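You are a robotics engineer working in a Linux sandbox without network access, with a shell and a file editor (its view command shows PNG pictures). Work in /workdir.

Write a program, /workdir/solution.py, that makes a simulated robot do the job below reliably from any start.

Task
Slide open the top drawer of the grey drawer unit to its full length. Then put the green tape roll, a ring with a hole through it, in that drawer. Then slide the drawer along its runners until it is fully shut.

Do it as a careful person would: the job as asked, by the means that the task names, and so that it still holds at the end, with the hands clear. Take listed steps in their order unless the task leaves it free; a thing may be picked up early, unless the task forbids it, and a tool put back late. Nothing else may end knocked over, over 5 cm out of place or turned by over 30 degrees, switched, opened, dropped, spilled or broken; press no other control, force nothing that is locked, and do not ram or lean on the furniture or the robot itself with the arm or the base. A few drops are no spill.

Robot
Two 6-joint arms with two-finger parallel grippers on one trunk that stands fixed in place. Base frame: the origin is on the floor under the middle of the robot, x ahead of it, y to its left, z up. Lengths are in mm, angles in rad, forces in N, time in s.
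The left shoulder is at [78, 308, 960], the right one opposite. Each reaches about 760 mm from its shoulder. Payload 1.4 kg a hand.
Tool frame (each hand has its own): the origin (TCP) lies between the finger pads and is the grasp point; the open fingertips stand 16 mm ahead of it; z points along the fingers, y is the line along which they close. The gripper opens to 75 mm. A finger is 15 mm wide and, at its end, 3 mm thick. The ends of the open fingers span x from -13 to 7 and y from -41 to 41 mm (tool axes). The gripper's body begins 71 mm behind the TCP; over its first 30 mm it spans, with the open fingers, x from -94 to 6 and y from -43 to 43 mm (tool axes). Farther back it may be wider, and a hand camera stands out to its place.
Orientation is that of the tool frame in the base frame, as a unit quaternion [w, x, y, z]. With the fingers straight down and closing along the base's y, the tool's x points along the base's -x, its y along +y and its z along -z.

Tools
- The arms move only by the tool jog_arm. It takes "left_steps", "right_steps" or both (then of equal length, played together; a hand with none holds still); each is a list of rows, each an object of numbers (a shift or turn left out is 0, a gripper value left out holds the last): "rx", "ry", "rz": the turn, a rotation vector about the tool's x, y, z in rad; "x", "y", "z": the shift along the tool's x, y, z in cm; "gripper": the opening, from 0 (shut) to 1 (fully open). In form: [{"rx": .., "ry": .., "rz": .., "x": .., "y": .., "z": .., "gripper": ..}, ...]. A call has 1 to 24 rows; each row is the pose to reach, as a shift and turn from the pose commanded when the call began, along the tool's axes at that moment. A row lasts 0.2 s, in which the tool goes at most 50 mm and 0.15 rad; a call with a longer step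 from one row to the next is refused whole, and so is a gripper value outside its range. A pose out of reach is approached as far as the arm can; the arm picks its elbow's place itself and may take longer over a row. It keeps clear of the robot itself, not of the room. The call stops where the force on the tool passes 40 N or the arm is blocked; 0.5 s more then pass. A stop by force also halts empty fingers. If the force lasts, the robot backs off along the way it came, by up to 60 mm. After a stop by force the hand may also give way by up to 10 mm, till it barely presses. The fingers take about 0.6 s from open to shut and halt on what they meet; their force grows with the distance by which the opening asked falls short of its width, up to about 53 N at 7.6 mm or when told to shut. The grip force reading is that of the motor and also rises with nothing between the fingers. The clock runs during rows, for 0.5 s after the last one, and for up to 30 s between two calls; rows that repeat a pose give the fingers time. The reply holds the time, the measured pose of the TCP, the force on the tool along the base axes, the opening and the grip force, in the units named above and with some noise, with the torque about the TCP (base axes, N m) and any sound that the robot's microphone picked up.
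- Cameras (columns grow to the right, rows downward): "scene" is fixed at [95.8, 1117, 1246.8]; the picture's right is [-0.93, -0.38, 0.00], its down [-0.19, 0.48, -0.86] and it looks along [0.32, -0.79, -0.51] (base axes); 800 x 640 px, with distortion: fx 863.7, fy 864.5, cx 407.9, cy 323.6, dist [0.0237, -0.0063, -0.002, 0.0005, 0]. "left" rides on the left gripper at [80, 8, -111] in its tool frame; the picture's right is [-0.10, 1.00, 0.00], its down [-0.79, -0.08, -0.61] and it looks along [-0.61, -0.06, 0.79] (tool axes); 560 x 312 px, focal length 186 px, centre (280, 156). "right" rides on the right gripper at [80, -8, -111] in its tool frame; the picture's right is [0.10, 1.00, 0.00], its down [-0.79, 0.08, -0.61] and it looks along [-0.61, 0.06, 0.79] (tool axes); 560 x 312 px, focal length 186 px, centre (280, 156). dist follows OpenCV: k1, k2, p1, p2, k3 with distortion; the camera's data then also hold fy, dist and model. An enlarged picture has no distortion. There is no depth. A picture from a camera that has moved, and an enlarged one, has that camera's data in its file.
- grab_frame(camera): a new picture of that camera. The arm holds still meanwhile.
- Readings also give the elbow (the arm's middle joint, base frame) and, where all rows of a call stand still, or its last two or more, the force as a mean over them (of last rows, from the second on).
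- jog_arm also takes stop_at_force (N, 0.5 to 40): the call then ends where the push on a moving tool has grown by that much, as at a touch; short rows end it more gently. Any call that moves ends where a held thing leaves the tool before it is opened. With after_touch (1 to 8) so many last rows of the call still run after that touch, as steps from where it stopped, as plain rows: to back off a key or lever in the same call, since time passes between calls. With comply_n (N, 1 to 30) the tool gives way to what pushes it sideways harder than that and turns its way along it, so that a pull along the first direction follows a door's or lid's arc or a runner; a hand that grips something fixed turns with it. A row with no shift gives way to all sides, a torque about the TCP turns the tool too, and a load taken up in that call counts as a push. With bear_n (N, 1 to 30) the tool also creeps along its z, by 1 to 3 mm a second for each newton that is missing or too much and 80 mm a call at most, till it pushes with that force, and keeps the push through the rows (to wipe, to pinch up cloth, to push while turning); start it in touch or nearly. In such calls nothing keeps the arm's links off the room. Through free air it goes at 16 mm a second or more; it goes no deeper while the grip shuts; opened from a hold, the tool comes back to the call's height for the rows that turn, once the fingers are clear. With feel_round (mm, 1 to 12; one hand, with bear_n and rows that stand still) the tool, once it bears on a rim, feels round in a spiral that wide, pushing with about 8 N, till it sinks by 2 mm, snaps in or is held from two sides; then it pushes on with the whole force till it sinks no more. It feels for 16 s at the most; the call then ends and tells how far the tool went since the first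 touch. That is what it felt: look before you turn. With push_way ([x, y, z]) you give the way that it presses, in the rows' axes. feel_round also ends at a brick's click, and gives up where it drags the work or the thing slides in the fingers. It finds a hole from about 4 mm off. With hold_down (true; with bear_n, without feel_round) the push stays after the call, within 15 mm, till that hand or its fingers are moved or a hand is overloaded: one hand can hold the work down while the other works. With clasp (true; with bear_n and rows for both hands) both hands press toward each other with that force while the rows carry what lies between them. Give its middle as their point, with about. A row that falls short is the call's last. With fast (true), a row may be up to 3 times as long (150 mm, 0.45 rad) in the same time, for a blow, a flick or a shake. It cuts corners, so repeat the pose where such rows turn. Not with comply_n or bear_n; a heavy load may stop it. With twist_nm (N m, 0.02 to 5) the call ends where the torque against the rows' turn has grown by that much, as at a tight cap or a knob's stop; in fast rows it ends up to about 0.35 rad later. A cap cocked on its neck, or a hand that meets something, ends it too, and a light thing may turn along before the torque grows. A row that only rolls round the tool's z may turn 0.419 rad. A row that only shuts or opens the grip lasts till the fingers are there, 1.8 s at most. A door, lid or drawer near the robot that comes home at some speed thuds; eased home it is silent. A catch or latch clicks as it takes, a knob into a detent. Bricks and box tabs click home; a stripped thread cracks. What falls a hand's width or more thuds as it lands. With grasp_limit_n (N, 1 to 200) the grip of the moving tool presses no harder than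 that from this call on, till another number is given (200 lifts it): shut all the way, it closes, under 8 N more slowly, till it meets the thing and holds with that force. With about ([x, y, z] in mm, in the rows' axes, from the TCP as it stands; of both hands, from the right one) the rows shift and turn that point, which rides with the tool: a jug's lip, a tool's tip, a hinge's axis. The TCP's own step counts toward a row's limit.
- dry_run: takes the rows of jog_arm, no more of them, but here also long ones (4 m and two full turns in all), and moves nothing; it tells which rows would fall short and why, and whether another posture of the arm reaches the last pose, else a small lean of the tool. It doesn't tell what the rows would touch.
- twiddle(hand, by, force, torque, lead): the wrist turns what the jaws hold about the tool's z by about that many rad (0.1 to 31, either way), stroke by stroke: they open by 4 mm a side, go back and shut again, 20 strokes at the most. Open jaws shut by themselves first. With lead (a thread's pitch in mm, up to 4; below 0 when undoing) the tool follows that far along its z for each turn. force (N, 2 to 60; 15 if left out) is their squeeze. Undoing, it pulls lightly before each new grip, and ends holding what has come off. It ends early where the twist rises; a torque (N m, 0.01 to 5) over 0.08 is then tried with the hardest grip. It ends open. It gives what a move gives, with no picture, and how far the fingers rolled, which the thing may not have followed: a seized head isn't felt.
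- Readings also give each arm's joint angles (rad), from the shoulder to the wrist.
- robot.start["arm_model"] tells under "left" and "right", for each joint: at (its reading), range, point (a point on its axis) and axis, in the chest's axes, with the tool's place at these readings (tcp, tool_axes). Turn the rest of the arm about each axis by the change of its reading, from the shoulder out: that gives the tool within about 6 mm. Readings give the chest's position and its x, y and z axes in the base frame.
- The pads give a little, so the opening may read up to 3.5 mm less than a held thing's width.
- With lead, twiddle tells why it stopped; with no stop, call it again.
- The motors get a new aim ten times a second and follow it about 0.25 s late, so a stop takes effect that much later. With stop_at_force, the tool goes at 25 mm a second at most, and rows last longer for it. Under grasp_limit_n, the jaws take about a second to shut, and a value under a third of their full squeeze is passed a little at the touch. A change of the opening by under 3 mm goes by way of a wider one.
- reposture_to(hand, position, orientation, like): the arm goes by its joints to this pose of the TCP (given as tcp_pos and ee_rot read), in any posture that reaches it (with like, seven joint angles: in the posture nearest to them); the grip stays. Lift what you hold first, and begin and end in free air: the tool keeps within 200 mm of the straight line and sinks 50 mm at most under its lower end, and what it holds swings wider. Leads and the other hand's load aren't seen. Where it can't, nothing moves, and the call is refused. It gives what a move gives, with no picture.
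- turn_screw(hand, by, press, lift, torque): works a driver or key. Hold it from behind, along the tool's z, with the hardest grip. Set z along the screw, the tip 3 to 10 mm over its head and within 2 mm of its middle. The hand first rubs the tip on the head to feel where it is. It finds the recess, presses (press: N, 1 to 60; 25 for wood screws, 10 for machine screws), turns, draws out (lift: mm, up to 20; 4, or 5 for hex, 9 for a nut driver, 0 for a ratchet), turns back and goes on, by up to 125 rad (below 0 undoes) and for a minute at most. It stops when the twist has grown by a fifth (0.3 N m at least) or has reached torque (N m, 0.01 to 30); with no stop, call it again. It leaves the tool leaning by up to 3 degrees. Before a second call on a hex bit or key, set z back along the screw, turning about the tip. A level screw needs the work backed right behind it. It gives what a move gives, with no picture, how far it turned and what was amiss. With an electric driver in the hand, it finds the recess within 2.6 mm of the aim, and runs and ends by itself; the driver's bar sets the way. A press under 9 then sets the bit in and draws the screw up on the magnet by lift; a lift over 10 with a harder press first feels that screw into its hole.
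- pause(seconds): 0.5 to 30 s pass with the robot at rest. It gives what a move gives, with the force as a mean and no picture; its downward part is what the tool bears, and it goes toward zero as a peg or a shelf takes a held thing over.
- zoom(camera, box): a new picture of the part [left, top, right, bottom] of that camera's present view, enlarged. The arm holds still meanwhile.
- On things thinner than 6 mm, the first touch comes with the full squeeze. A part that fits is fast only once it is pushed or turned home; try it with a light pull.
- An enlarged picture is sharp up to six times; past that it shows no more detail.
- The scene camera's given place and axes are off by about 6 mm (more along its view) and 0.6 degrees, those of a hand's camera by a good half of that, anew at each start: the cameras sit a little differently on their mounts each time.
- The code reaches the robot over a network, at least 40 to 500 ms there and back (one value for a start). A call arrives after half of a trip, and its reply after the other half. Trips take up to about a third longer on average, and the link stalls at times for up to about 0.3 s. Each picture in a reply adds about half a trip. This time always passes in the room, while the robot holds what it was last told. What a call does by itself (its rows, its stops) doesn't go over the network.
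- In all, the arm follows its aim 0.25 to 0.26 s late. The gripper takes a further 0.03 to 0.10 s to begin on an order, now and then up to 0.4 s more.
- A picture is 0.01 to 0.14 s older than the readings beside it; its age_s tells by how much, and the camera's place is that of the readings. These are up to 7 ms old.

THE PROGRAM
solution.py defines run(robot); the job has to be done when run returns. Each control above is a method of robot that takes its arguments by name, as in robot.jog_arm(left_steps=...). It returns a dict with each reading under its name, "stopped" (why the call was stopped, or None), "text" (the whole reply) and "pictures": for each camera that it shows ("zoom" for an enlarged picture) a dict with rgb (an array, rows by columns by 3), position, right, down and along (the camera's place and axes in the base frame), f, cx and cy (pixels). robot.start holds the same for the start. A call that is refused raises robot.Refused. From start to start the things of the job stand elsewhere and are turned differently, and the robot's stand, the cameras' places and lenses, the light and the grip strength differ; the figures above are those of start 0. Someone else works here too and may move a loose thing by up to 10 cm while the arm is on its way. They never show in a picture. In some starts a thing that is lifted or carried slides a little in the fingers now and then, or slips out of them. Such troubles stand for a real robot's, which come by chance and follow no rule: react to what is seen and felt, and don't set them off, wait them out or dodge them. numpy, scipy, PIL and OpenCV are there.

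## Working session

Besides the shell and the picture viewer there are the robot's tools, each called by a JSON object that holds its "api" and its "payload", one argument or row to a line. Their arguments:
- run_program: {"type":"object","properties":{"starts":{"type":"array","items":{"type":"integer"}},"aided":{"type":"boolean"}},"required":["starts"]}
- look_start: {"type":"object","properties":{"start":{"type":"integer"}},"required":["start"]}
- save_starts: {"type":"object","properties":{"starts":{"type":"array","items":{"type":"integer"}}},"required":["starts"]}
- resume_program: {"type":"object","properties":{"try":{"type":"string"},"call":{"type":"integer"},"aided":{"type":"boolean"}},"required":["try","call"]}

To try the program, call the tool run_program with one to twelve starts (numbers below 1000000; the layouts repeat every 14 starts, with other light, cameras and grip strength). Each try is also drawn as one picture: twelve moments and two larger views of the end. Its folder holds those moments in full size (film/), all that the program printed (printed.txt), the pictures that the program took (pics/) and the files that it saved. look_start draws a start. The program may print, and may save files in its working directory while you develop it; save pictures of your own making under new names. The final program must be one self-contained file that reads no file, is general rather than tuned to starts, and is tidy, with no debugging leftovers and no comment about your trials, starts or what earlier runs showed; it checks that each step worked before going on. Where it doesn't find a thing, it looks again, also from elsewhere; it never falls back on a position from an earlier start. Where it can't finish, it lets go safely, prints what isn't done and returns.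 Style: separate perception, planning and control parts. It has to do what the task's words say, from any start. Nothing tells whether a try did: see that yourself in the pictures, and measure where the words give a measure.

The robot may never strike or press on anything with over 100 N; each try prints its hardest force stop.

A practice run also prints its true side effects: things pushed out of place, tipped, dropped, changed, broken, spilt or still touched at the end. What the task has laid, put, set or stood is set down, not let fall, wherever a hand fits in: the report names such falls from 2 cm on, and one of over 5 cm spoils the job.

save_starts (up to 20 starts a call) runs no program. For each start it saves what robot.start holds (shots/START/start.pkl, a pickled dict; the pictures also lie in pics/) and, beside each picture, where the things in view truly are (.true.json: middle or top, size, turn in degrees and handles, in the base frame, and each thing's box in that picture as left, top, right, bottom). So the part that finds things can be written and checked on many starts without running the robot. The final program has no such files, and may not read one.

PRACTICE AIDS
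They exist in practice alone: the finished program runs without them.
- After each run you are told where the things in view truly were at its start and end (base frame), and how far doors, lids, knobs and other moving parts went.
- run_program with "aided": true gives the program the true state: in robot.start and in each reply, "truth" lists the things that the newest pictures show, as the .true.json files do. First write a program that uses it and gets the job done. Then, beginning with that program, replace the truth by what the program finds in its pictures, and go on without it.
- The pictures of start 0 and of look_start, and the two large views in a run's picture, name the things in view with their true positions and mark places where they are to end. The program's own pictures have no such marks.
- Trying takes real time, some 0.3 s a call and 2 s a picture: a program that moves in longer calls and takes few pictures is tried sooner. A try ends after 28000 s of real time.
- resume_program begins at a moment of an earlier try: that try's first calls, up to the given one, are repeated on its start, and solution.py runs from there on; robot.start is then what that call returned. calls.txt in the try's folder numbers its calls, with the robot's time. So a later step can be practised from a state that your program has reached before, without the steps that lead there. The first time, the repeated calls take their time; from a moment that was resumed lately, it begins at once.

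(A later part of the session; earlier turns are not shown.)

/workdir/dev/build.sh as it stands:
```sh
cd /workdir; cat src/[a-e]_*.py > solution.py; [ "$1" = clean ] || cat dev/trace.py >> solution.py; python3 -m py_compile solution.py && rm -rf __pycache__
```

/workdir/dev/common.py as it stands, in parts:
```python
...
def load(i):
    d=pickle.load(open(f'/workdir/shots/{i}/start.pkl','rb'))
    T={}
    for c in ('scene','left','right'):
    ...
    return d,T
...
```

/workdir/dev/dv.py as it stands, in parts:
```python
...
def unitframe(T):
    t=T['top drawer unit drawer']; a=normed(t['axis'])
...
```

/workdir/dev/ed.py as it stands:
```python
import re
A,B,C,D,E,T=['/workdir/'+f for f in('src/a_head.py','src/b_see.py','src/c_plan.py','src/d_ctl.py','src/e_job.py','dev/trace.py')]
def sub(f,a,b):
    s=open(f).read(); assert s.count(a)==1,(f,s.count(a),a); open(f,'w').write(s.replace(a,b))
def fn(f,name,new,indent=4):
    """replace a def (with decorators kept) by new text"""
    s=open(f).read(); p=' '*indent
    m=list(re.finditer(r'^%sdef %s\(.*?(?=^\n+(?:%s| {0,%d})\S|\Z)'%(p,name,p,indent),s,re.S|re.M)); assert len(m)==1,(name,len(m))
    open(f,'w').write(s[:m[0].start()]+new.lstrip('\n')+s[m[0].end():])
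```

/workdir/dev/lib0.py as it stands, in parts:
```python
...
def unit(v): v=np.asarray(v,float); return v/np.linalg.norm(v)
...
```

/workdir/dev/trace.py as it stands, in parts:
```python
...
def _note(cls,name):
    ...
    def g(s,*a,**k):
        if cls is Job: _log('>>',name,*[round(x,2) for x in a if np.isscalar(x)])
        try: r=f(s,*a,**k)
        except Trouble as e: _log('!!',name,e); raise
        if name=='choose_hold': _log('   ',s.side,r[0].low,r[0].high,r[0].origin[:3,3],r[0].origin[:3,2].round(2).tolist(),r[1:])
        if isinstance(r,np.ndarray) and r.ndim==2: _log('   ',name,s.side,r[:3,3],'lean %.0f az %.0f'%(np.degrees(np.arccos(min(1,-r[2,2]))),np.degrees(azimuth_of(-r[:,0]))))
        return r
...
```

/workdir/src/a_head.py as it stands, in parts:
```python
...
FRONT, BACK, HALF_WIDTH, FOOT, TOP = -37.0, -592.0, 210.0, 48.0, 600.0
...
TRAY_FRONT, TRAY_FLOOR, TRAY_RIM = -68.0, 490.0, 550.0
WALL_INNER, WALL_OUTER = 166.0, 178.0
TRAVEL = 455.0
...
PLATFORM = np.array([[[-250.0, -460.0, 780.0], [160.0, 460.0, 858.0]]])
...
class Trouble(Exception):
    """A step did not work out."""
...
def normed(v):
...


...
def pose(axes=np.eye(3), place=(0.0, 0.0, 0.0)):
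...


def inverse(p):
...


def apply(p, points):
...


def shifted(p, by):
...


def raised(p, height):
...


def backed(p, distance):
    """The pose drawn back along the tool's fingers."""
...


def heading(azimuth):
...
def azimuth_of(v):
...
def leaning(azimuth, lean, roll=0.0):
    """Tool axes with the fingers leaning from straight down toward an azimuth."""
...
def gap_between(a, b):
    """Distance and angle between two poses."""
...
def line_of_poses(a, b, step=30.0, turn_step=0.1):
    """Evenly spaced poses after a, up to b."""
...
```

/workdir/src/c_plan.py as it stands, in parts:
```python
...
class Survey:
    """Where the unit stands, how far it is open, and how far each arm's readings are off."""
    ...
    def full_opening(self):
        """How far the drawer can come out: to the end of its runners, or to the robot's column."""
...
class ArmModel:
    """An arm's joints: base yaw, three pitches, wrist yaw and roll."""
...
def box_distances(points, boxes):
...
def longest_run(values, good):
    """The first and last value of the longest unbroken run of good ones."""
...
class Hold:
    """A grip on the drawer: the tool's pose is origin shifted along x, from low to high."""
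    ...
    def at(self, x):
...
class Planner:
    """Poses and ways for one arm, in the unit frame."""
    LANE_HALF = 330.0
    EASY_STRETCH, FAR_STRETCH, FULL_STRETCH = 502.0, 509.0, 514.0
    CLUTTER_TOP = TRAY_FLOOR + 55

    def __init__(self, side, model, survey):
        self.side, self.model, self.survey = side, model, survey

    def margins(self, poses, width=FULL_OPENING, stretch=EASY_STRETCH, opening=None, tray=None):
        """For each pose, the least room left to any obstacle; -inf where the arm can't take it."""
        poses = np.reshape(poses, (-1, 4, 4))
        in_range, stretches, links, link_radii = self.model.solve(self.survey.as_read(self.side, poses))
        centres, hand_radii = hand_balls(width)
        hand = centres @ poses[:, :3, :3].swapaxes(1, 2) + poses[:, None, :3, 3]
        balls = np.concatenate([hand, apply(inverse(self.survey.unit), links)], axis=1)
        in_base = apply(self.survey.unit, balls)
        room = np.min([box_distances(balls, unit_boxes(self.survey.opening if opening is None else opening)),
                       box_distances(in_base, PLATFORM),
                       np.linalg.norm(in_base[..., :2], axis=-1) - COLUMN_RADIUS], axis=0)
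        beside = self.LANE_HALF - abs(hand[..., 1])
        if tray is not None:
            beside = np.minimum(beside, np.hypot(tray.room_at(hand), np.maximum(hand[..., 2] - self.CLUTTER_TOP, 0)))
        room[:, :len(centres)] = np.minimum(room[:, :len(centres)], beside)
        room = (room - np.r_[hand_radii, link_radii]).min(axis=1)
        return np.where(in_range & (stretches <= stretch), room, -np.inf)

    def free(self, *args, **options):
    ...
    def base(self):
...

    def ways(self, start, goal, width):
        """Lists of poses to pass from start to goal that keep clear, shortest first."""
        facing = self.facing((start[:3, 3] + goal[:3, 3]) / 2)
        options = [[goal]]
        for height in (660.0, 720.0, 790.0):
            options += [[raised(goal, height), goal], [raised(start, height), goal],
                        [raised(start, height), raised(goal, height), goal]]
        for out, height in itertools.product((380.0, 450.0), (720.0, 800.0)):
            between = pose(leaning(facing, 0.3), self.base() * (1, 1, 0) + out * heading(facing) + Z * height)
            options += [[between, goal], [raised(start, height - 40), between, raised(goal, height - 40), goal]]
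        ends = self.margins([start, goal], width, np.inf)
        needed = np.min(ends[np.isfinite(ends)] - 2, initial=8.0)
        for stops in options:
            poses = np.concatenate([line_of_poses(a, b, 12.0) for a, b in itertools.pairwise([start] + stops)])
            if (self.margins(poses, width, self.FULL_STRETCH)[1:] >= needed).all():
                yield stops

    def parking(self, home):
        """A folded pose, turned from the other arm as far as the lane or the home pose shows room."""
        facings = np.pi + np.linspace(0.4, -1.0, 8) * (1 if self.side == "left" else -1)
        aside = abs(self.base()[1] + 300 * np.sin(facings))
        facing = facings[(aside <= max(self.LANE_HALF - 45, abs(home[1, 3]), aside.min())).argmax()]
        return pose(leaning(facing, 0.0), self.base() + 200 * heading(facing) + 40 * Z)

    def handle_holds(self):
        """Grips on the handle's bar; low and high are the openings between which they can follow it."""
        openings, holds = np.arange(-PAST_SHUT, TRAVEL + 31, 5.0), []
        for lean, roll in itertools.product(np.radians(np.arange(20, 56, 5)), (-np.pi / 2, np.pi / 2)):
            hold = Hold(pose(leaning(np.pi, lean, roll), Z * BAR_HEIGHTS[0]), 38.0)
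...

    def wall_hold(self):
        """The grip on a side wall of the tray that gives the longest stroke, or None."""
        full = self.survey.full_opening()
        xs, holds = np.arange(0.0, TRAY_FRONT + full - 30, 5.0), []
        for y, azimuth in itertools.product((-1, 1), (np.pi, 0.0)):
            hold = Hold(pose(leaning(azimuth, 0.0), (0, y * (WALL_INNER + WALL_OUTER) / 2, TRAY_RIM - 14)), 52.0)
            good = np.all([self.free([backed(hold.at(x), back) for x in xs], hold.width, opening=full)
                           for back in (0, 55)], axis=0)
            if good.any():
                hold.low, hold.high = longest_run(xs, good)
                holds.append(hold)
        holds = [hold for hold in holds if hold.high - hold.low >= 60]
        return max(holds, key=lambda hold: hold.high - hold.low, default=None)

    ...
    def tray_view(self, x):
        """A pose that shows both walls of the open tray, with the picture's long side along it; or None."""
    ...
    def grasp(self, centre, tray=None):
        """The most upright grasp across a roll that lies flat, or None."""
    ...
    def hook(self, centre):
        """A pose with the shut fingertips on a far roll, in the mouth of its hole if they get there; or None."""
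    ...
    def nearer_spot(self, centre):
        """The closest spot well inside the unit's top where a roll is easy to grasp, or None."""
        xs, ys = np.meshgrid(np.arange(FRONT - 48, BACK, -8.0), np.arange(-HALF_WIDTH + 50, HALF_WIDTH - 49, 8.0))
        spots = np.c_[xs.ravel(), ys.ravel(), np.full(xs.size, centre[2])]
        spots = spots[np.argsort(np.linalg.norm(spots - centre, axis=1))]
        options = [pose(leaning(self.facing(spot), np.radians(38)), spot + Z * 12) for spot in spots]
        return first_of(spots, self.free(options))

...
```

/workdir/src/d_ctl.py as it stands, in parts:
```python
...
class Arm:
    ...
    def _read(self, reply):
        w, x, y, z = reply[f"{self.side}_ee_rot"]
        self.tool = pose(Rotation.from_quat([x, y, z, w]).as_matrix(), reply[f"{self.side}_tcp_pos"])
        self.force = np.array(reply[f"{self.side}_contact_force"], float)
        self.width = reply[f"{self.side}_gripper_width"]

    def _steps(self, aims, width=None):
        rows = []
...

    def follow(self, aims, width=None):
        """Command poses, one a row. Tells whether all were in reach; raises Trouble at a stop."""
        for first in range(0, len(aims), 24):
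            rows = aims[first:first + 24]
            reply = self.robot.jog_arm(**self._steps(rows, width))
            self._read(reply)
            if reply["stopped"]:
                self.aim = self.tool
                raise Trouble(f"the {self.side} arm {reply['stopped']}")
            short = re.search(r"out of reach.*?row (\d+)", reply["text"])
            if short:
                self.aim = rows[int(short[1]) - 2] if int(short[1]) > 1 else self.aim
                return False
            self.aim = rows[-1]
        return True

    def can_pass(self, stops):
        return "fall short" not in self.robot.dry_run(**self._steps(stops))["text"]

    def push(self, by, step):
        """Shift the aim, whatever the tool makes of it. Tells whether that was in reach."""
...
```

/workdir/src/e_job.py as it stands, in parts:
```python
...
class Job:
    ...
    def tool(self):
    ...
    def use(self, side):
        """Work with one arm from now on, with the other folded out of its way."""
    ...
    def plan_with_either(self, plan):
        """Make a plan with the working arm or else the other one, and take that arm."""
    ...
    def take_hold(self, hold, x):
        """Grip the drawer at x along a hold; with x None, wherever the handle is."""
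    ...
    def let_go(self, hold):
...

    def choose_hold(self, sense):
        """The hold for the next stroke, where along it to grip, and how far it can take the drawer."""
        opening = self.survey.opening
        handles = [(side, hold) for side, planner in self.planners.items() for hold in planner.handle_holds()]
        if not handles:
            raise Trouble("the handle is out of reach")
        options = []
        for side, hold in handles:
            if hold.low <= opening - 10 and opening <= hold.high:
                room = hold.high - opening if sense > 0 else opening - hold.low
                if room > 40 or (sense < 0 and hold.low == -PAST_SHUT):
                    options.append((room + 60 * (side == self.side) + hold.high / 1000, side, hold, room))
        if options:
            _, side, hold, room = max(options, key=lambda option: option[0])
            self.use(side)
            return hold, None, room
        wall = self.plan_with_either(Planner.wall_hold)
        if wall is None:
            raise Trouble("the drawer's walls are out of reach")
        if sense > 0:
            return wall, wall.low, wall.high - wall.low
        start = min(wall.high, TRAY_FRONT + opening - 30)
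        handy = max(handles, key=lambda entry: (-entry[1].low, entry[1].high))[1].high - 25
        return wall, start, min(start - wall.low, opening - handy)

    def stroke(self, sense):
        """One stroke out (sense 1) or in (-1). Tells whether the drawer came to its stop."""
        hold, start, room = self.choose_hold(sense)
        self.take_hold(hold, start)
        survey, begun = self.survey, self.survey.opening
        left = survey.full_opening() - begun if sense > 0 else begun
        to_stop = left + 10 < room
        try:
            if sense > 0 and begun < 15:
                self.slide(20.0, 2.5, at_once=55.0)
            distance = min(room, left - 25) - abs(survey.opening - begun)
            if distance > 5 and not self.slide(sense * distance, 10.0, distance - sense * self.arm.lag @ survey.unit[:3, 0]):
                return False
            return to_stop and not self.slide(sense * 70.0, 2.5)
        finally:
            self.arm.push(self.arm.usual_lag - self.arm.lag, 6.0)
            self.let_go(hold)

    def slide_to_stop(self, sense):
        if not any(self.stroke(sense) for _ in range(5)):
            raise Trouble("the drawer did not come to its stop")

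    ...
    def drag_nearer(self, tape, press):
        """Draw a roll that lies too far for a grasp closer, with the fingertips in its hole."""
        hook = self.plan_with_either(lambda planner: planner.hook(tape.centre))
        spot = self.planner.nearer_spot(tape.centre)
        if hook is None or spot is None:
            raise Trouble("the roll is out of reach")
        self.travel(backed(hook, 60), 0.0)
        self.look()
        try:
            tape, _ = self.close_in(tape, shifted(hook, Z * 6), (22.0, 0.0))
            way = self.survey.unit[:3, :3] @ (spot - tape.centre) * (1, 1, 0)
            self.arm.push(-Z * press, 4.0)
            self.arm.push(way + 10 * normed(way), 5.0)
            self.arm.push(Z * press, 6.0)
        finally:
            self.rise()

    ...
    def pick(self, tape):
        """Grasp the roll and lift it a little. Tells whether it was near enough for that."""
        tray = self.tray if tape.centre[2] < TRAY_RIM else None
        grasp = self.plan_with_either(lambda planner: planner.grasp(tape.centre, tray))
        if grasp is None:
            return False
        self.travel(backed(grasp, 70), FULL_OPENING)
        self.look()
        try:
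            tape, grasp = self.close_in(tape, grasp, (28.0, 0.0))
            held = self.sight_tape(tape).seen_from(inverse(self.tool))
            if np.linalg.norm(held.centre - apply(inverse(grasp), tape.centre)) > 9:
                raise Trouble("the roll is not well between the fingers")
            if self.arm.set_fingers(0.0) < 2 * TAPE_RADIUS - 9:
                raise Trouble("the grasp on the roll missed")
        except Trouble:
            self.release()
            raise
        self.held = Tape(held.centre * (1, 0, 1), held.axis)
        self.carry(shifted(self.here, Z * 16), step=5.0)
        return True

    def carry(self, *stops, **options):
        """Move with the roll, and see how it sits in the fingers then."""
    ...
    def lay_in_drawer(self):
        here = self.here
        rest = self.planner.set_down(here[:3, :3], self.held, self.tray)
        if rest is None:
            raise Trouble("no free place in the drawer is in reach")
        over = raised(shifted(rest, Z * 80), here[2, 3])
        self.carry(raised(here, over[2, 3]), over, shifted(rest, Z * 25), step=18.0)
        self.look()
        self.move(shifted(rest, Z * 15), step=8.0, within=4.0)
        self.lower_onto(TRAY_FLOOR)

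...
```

View /workdir/runs/010_start0/film.png

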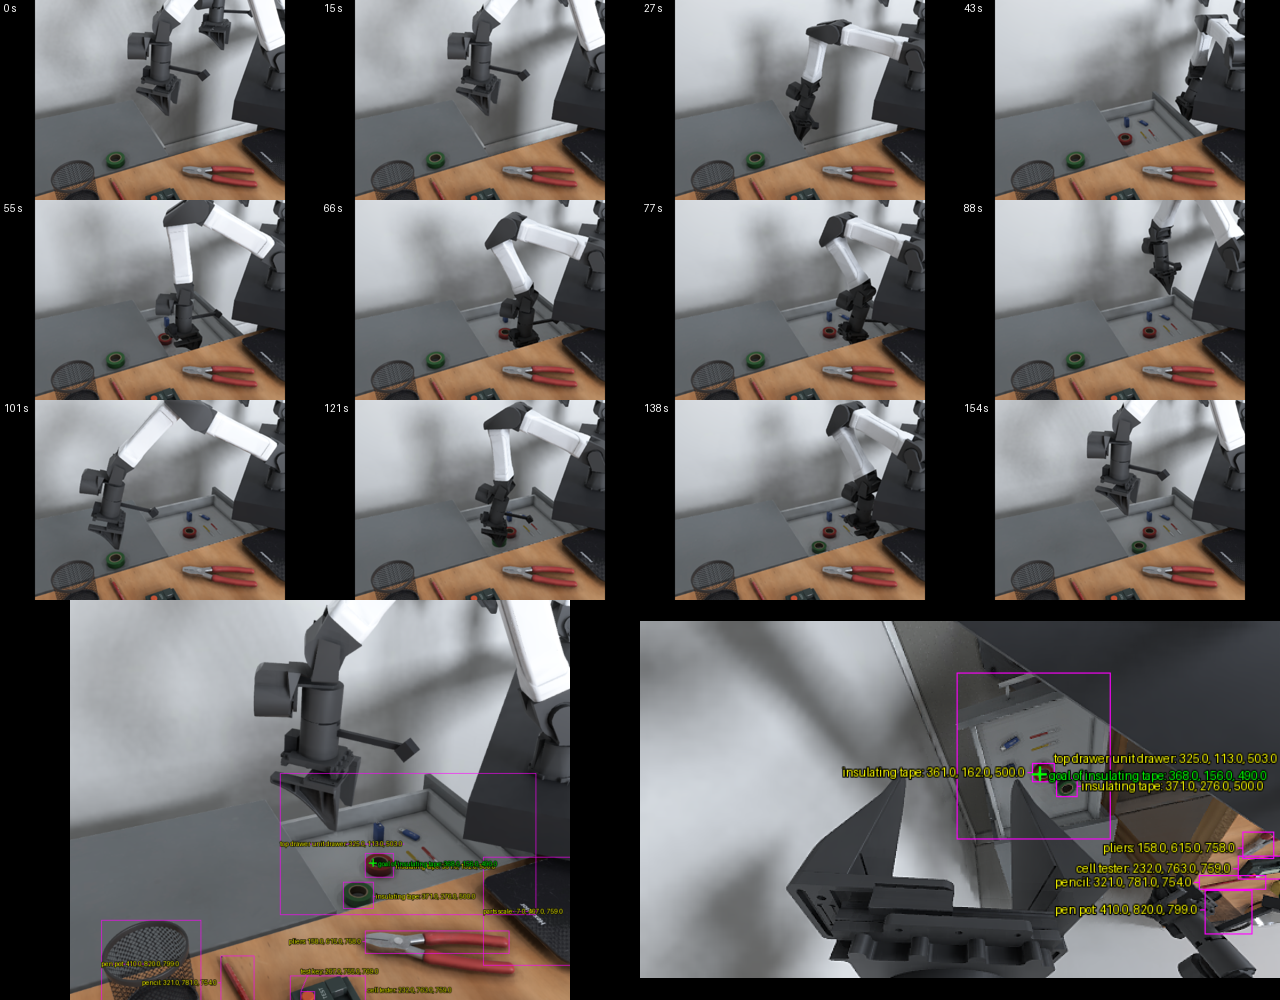

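```bash
cd /workdir && head -48 runs/010_start0/trace.txt; tail -32 runs/010_start2/trace.txt
```

```text
>> stroke 1
>> choose_hold 1
3 t15 r 8 [506.7 175.3 1000.9] lag [2.4 -1.3 -0.9] [-0.2 0.1 0. ] F [-3 0 0] w 74.9 
 left -25.0 330.0 [0. 0. 516.] [-0.34, 0.0, -0.94] (None, np.float64(330.0))
>> take_hold
5 t18 l 10 [45.2 -0.6 641.1] lag [-0.7 0.6 -2.9] [-0.5 0.4 0.4] F [1 -4 2] w 75.0 
6 FIT score 102 share 0.73 open -0.0 true 0.0 chg [3.9 2.2 4.8] [6.9 12.1 1.1 -0. ] yaw -133.6 mount [-2.2 3.5 2.5]
8 t21 l 3 [19.1 1.4 570.4] lag [-0.5 -1.2 -3.6] [0.3 0.1 -0.1] F [2 -6 5] w 38.0 
9 FIT score 95 share 0.65 open 0.0 true 0.0 chg [0.6 0.5 -0.4] [0.7 0.8 -1. 0. ] yaw -133.0 mount [-2.2 3.5 2.5]
10 t24 l 3 [8.7 1.9 542.5] lag [0.4 -3.1 -3.8] [0.2 0.1 0. ] F [2 -5 6] w 38.0 
11 t26 l 4 [1.3 -2.3 516.7] lag [-0.9 -0.8 -4.4] [0.1 -0.2 0.2] F [3 -1 4] w 38.0 
12 t27 l 1 [1.3 -0.8 516.6] lag [-0.9 -2.3 -4.3] [0.1 0.1 0.3] F [2 -1 3] w 11.9 
>> slide 20.0 2.5
13 t32 l 22 [34. -1.6 516.2] lag [21.4 -1.5 -3.9] [5. -0.3 0.3] F [-6 0 0] w 11.9 
>> slide 297.27 10.0 275.87
14 t38 l 24 [265.8 -13.2 523.2] lag [26.1 10.1 -10.9] [6.3 -2.5 0.2] F [-5 -4 6] w 11.9 
15 t40 l 4 [303.3 -14.7 524.8] lag [27.9 11.6 -12.5] [6.7 -2.9 0.3] F [-6 -7 8] w 11.9 
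16 t41 l 2 [314.6 -15. 525. ] lag [28.7 11.9 -12.7] [6.8 -3. 0.2] F [-7 -4 8] w 11.9 
17 t42 l 2 [326.2 -15.3 525.2] lag [29.1 12.2 -12.9] [7. -3.1 0.2] F [-6 -4 7] w 11.9 
18 t43 l 1 [330.2 -15.6 525.6] lag [30.2 12.5 -13.3] [7. -3.2 0.2] F [-6 -3 9] w 11.9 
19 t45 l 6 [326.7 -15.4 524. ] lag [3.2 -1.3 -1.3] [2. 0.3 0.5] F [2 2 -2] w 11.9 
20 t47 l 1 [329. -18.6 522.5] lag [0.8 2. 0.2] [0.6 -0.1 0.3] F [1 2 -2] w 37.9 
21 t48 l 4 [343.8 -18.5 565.2] lag [3.1 1.9 4.4] [0.3 -0.3 0.1] F [2 3 -6] w 37.9 
>> stroke 1
>> choose_hold 1
 left 70.0 255.0 [0. -172. 536.] [-0.0, 0.0, -1.0] (np.float64(70.0), np.float64(185.0))
>> take_hold 70.0
23 t55 l 23 [71.1 -171.5 592.5] lag [-0.4 -0.7 -2.2] [-0.1 -0.2 -0.2] F [2 -1 4] w 51.9 
24 FIT score 56 share 0.69 open 328.9 true 336.0 chg [-3.5 1.9 -0.2] [1.5 -20.1 4.9 0. ] yaw -133.0 mount [-2.2 3.5 2.5]
25 t58 l 4 [67. -173.5 563.7] lag [2.6 0.9 -1.9] [0.3 0.2 -0.2] F [0 -2 3] w 51.9 
26 t59 l 1 [68.5 -171.1 563.8] lag [4.2 -0. -1.8] [0.3 0.3 -0.2] F [0 0 1] w 51.9 
27 t60 l 4 [71.8 -173.3 536.4] lag [2.3 1.2 -2.2] [0.5 0.1 -0.2] F [0 -1 4] w 51.9 
28 t62 l 1 [70.9 -171.3 536.1] lag [3.3 -0.8 -1.9] [0.1 0.4 0. ] F [1 0 3] w 12.0 
>> slide 101.07 10.0 97.8
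29 t64 l 10 [157.9 -177.8 535.5] lag [14.1 5.8 -1.3] [2.2 2.7 -0. ] F [-5 -5 5] w 12.0 
30 t66 l 2 [170.5 -179. 535.7] lag [13.4 7. -1.5] [2.3 2.7 0. ] F [-6 -5 8] w 12.0 
>> slide 70.0 2.5
31 t68 l 5 [182.8 -180.1 535.7] lag [13.1 8.1 -1.5] [2.6 2.8 0. ] F [-4 -5 9] w 12.0 
32 t70 l 5 [190.9 -180.8 535.7] lag [17.1 8.8 -1.5] [2.9 3.4 -0.1] F [-11 -8 8] w 12.1 
33 t71 l 5 [191.3 -181.8 534.9] lag [28.7 9.8 -0.7] [3.7 6.3 -0.2] F [-14 -10 8] w 12.2 
34 t73 l 5 [191.9 -182.8 533.9] lag [40.1 10.7 0.3] [4.9 9.7 -0.2] F [-15 -9 15] w 12.3 
35 t75 l 5 [192.4 -184. 533. ] lag [51.5 12. 1.2] [5.7 13.3 -0.1] F [-20 -10 12] w 12.4 
36 t77 l 5 [193. -185.3 532. ] lag [63. 13.3 2.2] [6.6 16.8 -0.1] F [-23 -10 11] w 12.5 
37 t80 l 11 [191.3 -181.3 534. ] lag [3.4 -3.9 -3.6] [0.4 1. -0.1] F [5 4 8] w 12.4 
38 t81 l 1 [191.5 -182.8 531.6] lag [3.3 -2.4 -1.2] [0.4 0.6 0.2] F [1 2 4] w 52.2 
39 t83 l 4 [194.7 -187.4 577.2] lag [0. 2.3 3.2] [0.7 0.1 0. ] F [2 1 -5] w 52.2 
>> look_into_drawer 0.55
41 t88 l 20 [211.1 -49.9 724. ] lag [0.8 -0.6 -1.5] [-0.4 0.4 0.5] F [0 1 0] w 0.0 
118 t176 l 4 [190.2 -168.4 593.6] lag [0.6 -4.6 -4.7] [-0.4 -0.2 -0.1] F [-1 0 -1] w 52.1 
119 FIT score 96 share 0.73 open 307.3 true 300.4 chg [1. -0. 0.2] [-1.6 0.6 -6.3 18.3] yaw -135.2 mount [1. 6.7 -4.6]
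120 t179 l 2 [190.2 -173.4 564.9] lag [1.5 -3.2 -5.6] [-0.1 -0.3 0. ] F [-2 -2 3] w 52.1 
121 t180 l 4 [193. -172.7 535.5] lag [-0.4 -2.4 -5.2] [-0.1 -0.1 -0.1] F [-2 0 3] w 52.1 
122 t181 l 1 [192.4 -172.6 535. ] lag [0.2 -2.6 -4.7] [0.1 -0. 0.2] F [-1 1 3] w 12.0 
>> slide -29.08 10.0 29.24
123 t183 l 3 [170.3 -172.8 535. ] lag [-6.9 -2.4 -4.7] [0.1 -1.1 0.3] F [5 3 1] w 12.0 
124 t184 l 1 [164.1 -172.5 534.9] lag [-7.7 -2.7 -4.6] [-0.1 -1.3 0.3] F [6 5 1] w 12.0 
125 t184 l 2 [165.5 -172. 534.8] lag [-1.3 -2.9 -4. ] [0.1 -1. 0.3] F [-4 1 1] w 12.0 
126 t186 l 1 [162.9 -169.8 534.5] lag [1.3 -5.1 -3.7] [-0.7 -0.2 0.1] F [-2 1 1] w 52.2 
127 t187 l 4 [165.5 -173.7 581.5] lag [-1.3 -1.2 -0.7] [0.1 -0.3 0.3] F [1 -1 -6] w 52.2 
>> stroke -1
>> choose_hold -1
 left -25.0 285.0 [0. 0. 516.] [-0.34, 0.0, -0.94] (None, np.float64(303.97130211325043))
>> take_hold
!! take_hold no clear way for the left arm
!! stroke no clear way for the left arm
>> stroke -1
>> choose_hold -1
 left -25.0 285.0 [0. 0. 516.] [-0.34, 0.0, -0.94] (None, np.float64(303.97130211325043))
>> take_hold
!! take_hold no clear way for the left arm
!! stroke no clear way for the left arm
>> stroke -1
>> choose_hold -1
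 left -25.0 285.0 [0. 0. 516.] [-0.34, 0.0, -0.94] (None, np.float64(303.97130211325043))
>> take_hold
!! take_hold no clear way for the left arm
!! stroke no clear way for the left arm
>> clear_hand
129 t193 l 17 [-9.1 -242.6 819.5] lag [-0. -2.8 -2.2] [-0.2 -0.1 0.1] F [3 0 1] w 74.8 
cpu 31.507370875
```

```bash
cd /workdir/dev && cat > e3.py <<'EOF'
from ed import *
sub(C,'''    LANE_HALF = 330.0
''','''    LANE_HALF, BODY_MARGIN = 330.0, 22.0
''')
sub(C,'''                       box_distances(in_base, PLATFORM),
''','''                       box_distances(in_base, PLATFORM) - self.BODY_MARGIN,
''')
fn(C,'ways','''
    def ways(self, start, goal, width):
        """Lists of poses to pass from start to goal that keep clear; roomy and short ones first."""
        def room(*stops):
            poses = np.concatenate([line_of_poses(a, b, 12.0) for a, b in itertools.pairwise(stops)])
            return self.margins(poses, width, self.FULL_STRETCH).min()

        def exits(end, needed):
            out = heading(self.facing(end[:3, 3]))
            options = [shifted(end, Z * up + out * away) for up in (0, 45, 100, 160, 230) for away in (0, 70, -70, 140)]
            return options[:1] + [option for option in options[1:] if room(end, option) >= needed]

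        def length(stops):
            return sum(gap_between(a, b)[0] for a, b in itertools.pairwise([start, *stops, goal]))

        ends = self.margins([start, goal], width, np.inf)
        tight = np.where(np.isfinite(ends), np.minimum(ends - 2, 10.0), 10.0)
        pairs = sorted(itertools.product(exits(start, tight[0]), exits(goal, tight[1])), key=length)
        facing = self.facing((start[:3, 3] + goal[:3, 3]) / 2)
        hubs = [pose(leaning(facing, 0.3), self.base() * (1, 1, 0) + out * heading(facing) + Z * height)
                for out, height in itertools.product((380.0, 450.0), (720.0, 800.0))]
        detours = sorted(((a, hub, b) for a, b in pairs[::5] for hub in hubs), key=length)
        near = gap_between(start, goal)[0] < 70
        for options, needed in ((pairs[:near], tight.min()), (pairs, 15.0), (pairs, tight.min()), (detours, tight.min())):
            for stops in options:
                if room(*stops) >= needed:
                    yield [b for a, b in itertools.pairwise([start, *stops, goal]) if not np.allclose(a, b)] or [goal]
''')
fn(C,'wall_hold','''
    def wall_hold(self, sense):
        """The grip on a side wall of the tray that gives the longest stroke out (1) or in (-1), or None."""
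        xs, best, best_worth = np.arange(0.0, TRAVEL, 5.0), None, 70.0
        for y, azimuth, lean in itertools.product((-1, 1), (np.pi, 0.0), (0.0, 0.2, -0.2, 0.4)):
            hold = Hold(pose(leaning(azimuth, lean), (0, y * (WALL_INNER + WALL_OUTER) / 2, TRAY_RIM - 14)), 52.0)
            follows, grips = (
                np.all([self.free([backed(hold.at(x), back) for x in xs], hold.width, opening=opening)
                        for back in (0, 55)], axis=0) for opening in (2 * TRAVEL, self.survey.opening))
            if not follows.any():
                continue
            low, high = longest_run(xs, follows)
            starts = xs[grips & (xs >= low) & (xs <= min(high, TRAY_FRONT + self.survey.opening - 35))]
            if len(starts):
                hold.low, hold.high = (starts[0], high) if sense > 0 else (low, starts[-1])
                worth = hold.high - hold.low - 80 * abs(lean)
                if worth > best_worth:
                    best, best_worth = hold, worth
        return best
''')
sub(C,'''np.arange(FRONT - 48, BACK, -8.0)''','''np.arange(FRONT - 52, BACK, -8.0)''')

# control
sub(D,'''        self.width = reply[f"{self.side}_gripper_width"]
''','''        self.width = reply[f"{self.side}_gripper_width"]
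        self.clicked = "click" in reply.get("text", "")
''')
fn(D,'follow','''
    def follow(self, aims, width=None):
        """Command poses, one a row. Tells whether all were in reach; raises Trouble at a stop."""
        for first in range(0, len(aims), 24):
            rows = [self.aim, *aims[first:first + 24]]
            reply = self.robot.jog_arm(**self._steps(rows[1:], width))
            self._read(reply)
            if reply["stopped"]:
                self.aim = self.tool
                raise Trouble(f"the {self.side} arm {reply['stopped']}")
            short = re.search(r"out of reach.*?row (\\d+)(?:.*?short by ([\\d.]+) mm)?", reply["text"])
            if short:
                asked, before = rows[int(short[1])], rows[int(short[1]) - 1]
                back = line_of_poses(asked, before, 1.0, 0.003)
                self.aim = back[min(int(float(short[2] or 50)), len(back) - 1)]
                return False
            self.aim = rows[-1]
        return True
''')
fn(D,'move','''
    def relax(self):
        """Take back what the aim has run ahead of the tool."""
        self.push(self.usual_lag - self.lag, 6.0)

    def move(self, stops, step=30.0, within=6.0, width=None):
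        """Go in straight lines through stops, and correct what the soft joints leave over."""
        goal = stops[-1][:3, 3]
        lead = self.lag if np.linalg.norm(goal - self.tool[:3, 3]) < 60 else self.usual_lag
        aims = itertools.pairwise([self.aim] + [shifted(stop, lead) for stop in stops])
        self.follow(np.concatenate([line_of_poses(a, b, step) for a, b in aims]), width)
        for gain in (1.0, 0.9, 0.8, 0.7):
            miss = goal - self.tool[:3, 3]
            wound_up = np.linalg.norm(self.lag - self.usual_lag) > 22
            if np.linalg.norm(miss) <= within or wound_up or not self.push(gain * miss, step):
                break
        if np.linalg.norm(goal - self.tool[:3, 3]) > within + 10:
            self.relax()
            raise Trouble(f"the {self.side} arm did not reach its goal")
        self.usual_lag += 0.3 * (self.lag - self.usual_lag)
''')

# job
fn(E,'slide','''
    def slide(self, sense, room):
        """Take the held drawer out (1) or in (-1), aiming no farther than room. Tells whether it met its stop."""
        arm, survey = self.arm, self.survey
        way, begun, opening = sense * survey.unit[:3, 0], arm.tool[:3, 3], survey.opening
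        end, survey.opening_doubt = survey.full_opening() if sense > 0 else 0.0, 10.0
        while (spare := room - (arm.aim[:3, 3] - begun) @ way) > 3:
            left = sense * (end - survey.opening)
            caught = sense > 0 and survey.opening < 15
            advance, step = (55.0, 2.5) if caught else (left - 25, 10.0) if left > 40 else (12.0, 2.5)
            try:
                in_reach = arm.push(way * min(advance, spare), step)
            finally:
                survey.opening = float(np.clip(opening + sense * (arm.tool[:3, 3] - begun) @ way, 0, TRAVEL))
            if arm.width < 5:
                raise Trouble("the drawer slipped from the fingers")
            if sense < 0 and arm.clicked:
                arm.push(way * 8, 2.0)
                return True
            if arm.lag @ way > 55 or -arm.force @ way > 24:
                return left <= 40
            if not in_reach:
                break
        return False
''')
fn(E,'choose_hold','''
    def choose_hold(self, sense):
        """The hold for the next stroke, and where along it to grip (None: where the handle is)."""
        opening, options = self.survey.opening, []
        for side, planner in self.planners.items():
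            for hold in planner.handle_holds():
                room = hold.high - opening if sense > 0 else opening - hold.low
                shuts = sense < 0 and hold.low < -10
                if hold.low + 10 <= opening <= hold.high - 25 and (room > 90 or shuts):
                    options.append((room + 60 * (side == self.side) + hold.high / 1000, side, hold))
        if options:
            _, side, hold = max(options, key=lambda option: option[0])
            self.use(side)
            return hold, None
        wall = self.plan_with_either(lambda planner: planner.wall_hold(sense))
        if wall is None:
            raise Trouble("no hold on the drawer is in reach")
        return wall, wall.low if sense > 0 else wall.high
''')
fn(E,'stroke','''
    def stroke(self, sense):
        """One stroke out (sense 1) or in (-1). Tells whether the drawer came to its stop."""
        hold, start = self.choose_hold(sense)
        self.take_hold(hold, start)
        start = self.survey.opening if start is None else start
        low = hold.low - 50 if hold.low < -10 else hold.low
        try:
            return self.slide(sense, hold.high - start if sense > 0 else start - low)
        finally:
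            self.arm.relax()
            self.let_go(hold)
''')
sub(E,"for _ in range(5)):","for _ in range(6)):")
sub(E,"self.arm.push(way + 10 * normed(way), 5.0)","self.arm.push(way, 5.0)")
sub(E,"self.carry(shifted(self.here, Z * 16), step=5.0)","self.carry(shifted(self.here, Z * 24), step=5.0, within=10.0)")
sub(E,'''        self.carry(raised(here, over[2, 3]), over, shifted(rest, Z * 25), step=18.0)
''','''        level = raised(here, over[2, 3])
        inward = shifted(level, Y * (np.clip(level[1, 3], -110, 110) - level[1, 3]))
        self.carry(level, inward, over, shifted(rest, Z * 25), step=18.0)
''')
sub(T,"r[0].origin[:3,2].round(2).tolist(),r[1:])","r[0].origin[:3,2].round(2).tolist(),r[0].origin[:3,0].round(2).tolist(),r[1:])")
EOF
python3 e3.py && cat > t3.py <<'EOF'
from dv import *
ln=lambda p:None if p is None else int(round(np.degrees(np.arccos(min(1,-p[2,2])))))
for i in [int(x) for x in sys.argv[1:]] or range(14):
    d,T=load(i); U=unitframe(T); sv=Survey(); sv.unit=U; full=sv.opening=sv.full_opening()
    c=apply(inverse(U),T['insulating tape']['centre'])
    print(i,'yaw',round(np.degrees(azimuth_of(U[:,0]))),'tape',c,'full',round(sv.opening))
    for s in('left','right'):
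        P=Planner(s,ArmModel(d['arm_model'][s],np.array(d['chest position'])),sv)
        sv.opening=full
        hs=P.handle_holds(); g,k=P.grasp(c),P.hook(c)
        tv=[P.tray_view(sh*(TRAY_FRONT+full)) for sh in (.55,.25)]
        h=max([h for h in hs if h.low<=-10],key=lambda h:h.high,default=None)
        h2=max([h for h in hs if h.low<-10],key=lambda h:h.high,default=None)
        W=lambda w:w and (int(w.low),int(w.high),int(w.origin[1,3]),round(w.origin[0,0]),round(w.origin[0,2],1))
        t0=time.time(); wc=P.wall_hold(-1); t0=time.time()-t0
        sv.opening=h.high-25 if h else 200; wo=P.wall_hold(1)
        print('    ',s,'handle',h and (int(h.low),int(h.high),ln(h.origin)),h2 and int(h2.high),'wall out',W(wo),'in',W(wc),'grasp',ln(g),'hook',ln(k),'tv',*[None if t is None else (ln(t),int(t[2,3])) for t in tv],'%.2f'%t0)
EOF
python3 t3.py | sed 's/np.float64//g'
```

```text
0 yaw -135 tape [-215.7 -171.8  609. ] full 455
     left handle (-25, 295, 20) 295 wall out (90, 255, -172, 1, (0.2)) in (90, 255, -172, 1, (0.2)) grasp 0 hook 35 tv (14, 722) (14, 722) 0.57
     right handle None None wall out None in (160, 350, 172, 1, (-0.4)) grasp None hook None tv (14, 722) None 0.64
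1 yaw -135 tape [-234.1  -29.   609. ] full 455
     left handle (-25, 295, 20) 295 wall out (90, 255, -172, 1, (0.2)) in (90, 255, -172, 1, (0.2)) grasp 27 hook 35 tv (14, 722) (14, 722) 0.49
     right handle None None wall out None in (160, 350, 172, 1, (-0.4)) grasp None hook None tv (14, 722) None 0.44
2 yaw -135 tape [-367.  -87.  609.] full 413
     left handle (-25, 245, 20) 245 wall out (90, 205, -172, 1, (0.2)) in (90, 205, -172, 1, (0.2)) grasp 40 hook 35 tv (14, 722) (14, 722) 0.46
     right handle None None wall out None in (110, 305, 172, 1, (-0.4)) grasp None hook None tv (14, 722) (14, 722) 0.47
3 yaw -135 tape [-121.6  -90.5  609. ] full 434
     left handle (-25, 255, 20) 255 wall out (55, 410, 172, 1, (-0.2)) in (5, 330, 172, 1, (-0.4)) grasp 0 hook 35 tv (14, 722) (14, 722) 0.51
     right handle None None wall out None in (155, 330, 172, 1, (-0.4)) grasp None hook None tv (14, 722) None 0.44
4 yaw -135 tape [-241.8 -140.   609. ] full 455
     left handle (-25, 295, 20) 295 wall out (90, 255, -172, 1, (0.2)) in (90, 255, -172, 1, (0.2)) grasp 18 hook 35 tv (14, 722) (14, 722) 0.51
     right handle None None wall out None in (160, 350, 172, 1, (-0.4)) grasp None hook None tv (14, 722) None 0.54
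5 yaw -135 tape [-240.4 -101.8  609. ] full 455
     left handle (-25, 295, 20) 295 wall out (90, 255, -172, 1, (0.2)) in (90, 255, -172, 1, (0.2)) grasp 20 hook 35 tv (14, 722) (14, 722) 0.47
     right handle None None wall out None in (160, 350, 172, 1, (-0.4)) grasp None hook None tv (14, 722) None 0.42
6 yaw -135 tape [-242.5   81.3  609. ] full 434
     left handle (-25, 255, 20) 255 wall out (55, 410, 172, 1, (-0.2)) in (5, 330, 172, 1, (-0.4)) grasp 38 hook 35 tv (14, 722) (14, 722) 0.39
     right handle None None wall out None in (155, 330, 172, 1, (-0.4)) grasp None hook None tv (14, 722) None 0.45
7 yaw 180 tape [-183.   26.  609.] full 433
     left handle None None wall out (70, 330, -172, 1, (-0.0)) in (70, 330, -172, 1, (-0.0)) grasp None hook None tv (14, 722) (14, 722) 0.47
     right handle (-15, 155, 30) 155 wall out (5, 215, 172, 1, (-0.4)) in (70, 330, 172, 1, (-0.0)) grasp None hook 45 tv (14, 722) (14, 722) 0.50
8 yaw -135 tape [-229.8 -153.4  609. ] full 455
     left handle (-25, 295, 20) 295 wall out (90, 255, -172, 1, (0.2)) in (90, 255, -172, 1, (0.2)) grasp 15 hook 35 tv (14, 722) (14, 722) 0.45
     right handle None None wall out None in (160, 350, 172, 1, (-0.4)) grasp None hook None tv (14, 722) None 0.54
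9 yaw 180 tape [-128.  -57.  609.] full 455
     left handle None None wall out (80, 330, -172, 1, (-0.2)) in (80, 330, -172, 1, (-0.2)) grasp None hook None tv (14, 722) (0, 739) 0.48
     right handle (-10, 190, 35) 175 wall out (50, 320, 172, 1, (-0.2)) in (75, 350, 172, 1, (-0.0)) grasp None hook 50 tv (14, 722) (14, 722) 0.53
10 yaw -135 tape [-239.    22.6  609. ] full 455
     left handle (-25, 295, 20) 295 wall out (90, 255, -172, 1, (0.2)) in (90, 255, -172, 1, (0.2)) grasp 35 hook 35 tv (14, 722) (14, 722) 0.57
     right handle None None wall out None in (160, 350, 172, 1, (-0.4)) grasp None hook None tv (14, 722) None 0.54
11 yaw -135 tape [-239.7   68.6  609. ] full 455
     left handle (-25, 295, 20) 295 wall out (90, 255, -172, 1, (0.2)) in (90, 255, -172, 1, (0.2)) grasp 43 hook 35 tv (14, 722) (14, 722) 0.52
     right handle None None wall out None in (160, 350, 172, 1, (-0.4)) grasp None hook None tv (14, 722) None 0.50
12 yaw 180 tape [-134.  -24.  609.] full 455
     left handle None None wall out (80, 330, -172, 1, (-0.2)) in (80, 330, -172, 1, (-0.2)) grasp None hook None tv (14, 722) (0, 739) 0.47
     right handle (-10, 190, 35) 175 wall out (50, 320, 172, 1, (-0.2)) in (75, 350, 172, 1, (-0.0)) grasp None hook 48 tv (14, 722) (14, 722) 0.59
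13 yaw -135 tape [-250.3   12.7  609. ] full 455
     left handle (-25, 295, 20) 295 wall out (90, 255, -172, 1, (0.2)) in (90, 255, -172, 1, (0.2)) grasp 38 hook 35 tv (14, 722) (14, 722) 0.47
     right handle None None wall out None in (160, 350, 172, 1, (-0.4)) grasp None hook None tv (14, 722) None 0.47
```

```bash
cd /workdir && sh dev/build.sh
```

```text
(no output)
```

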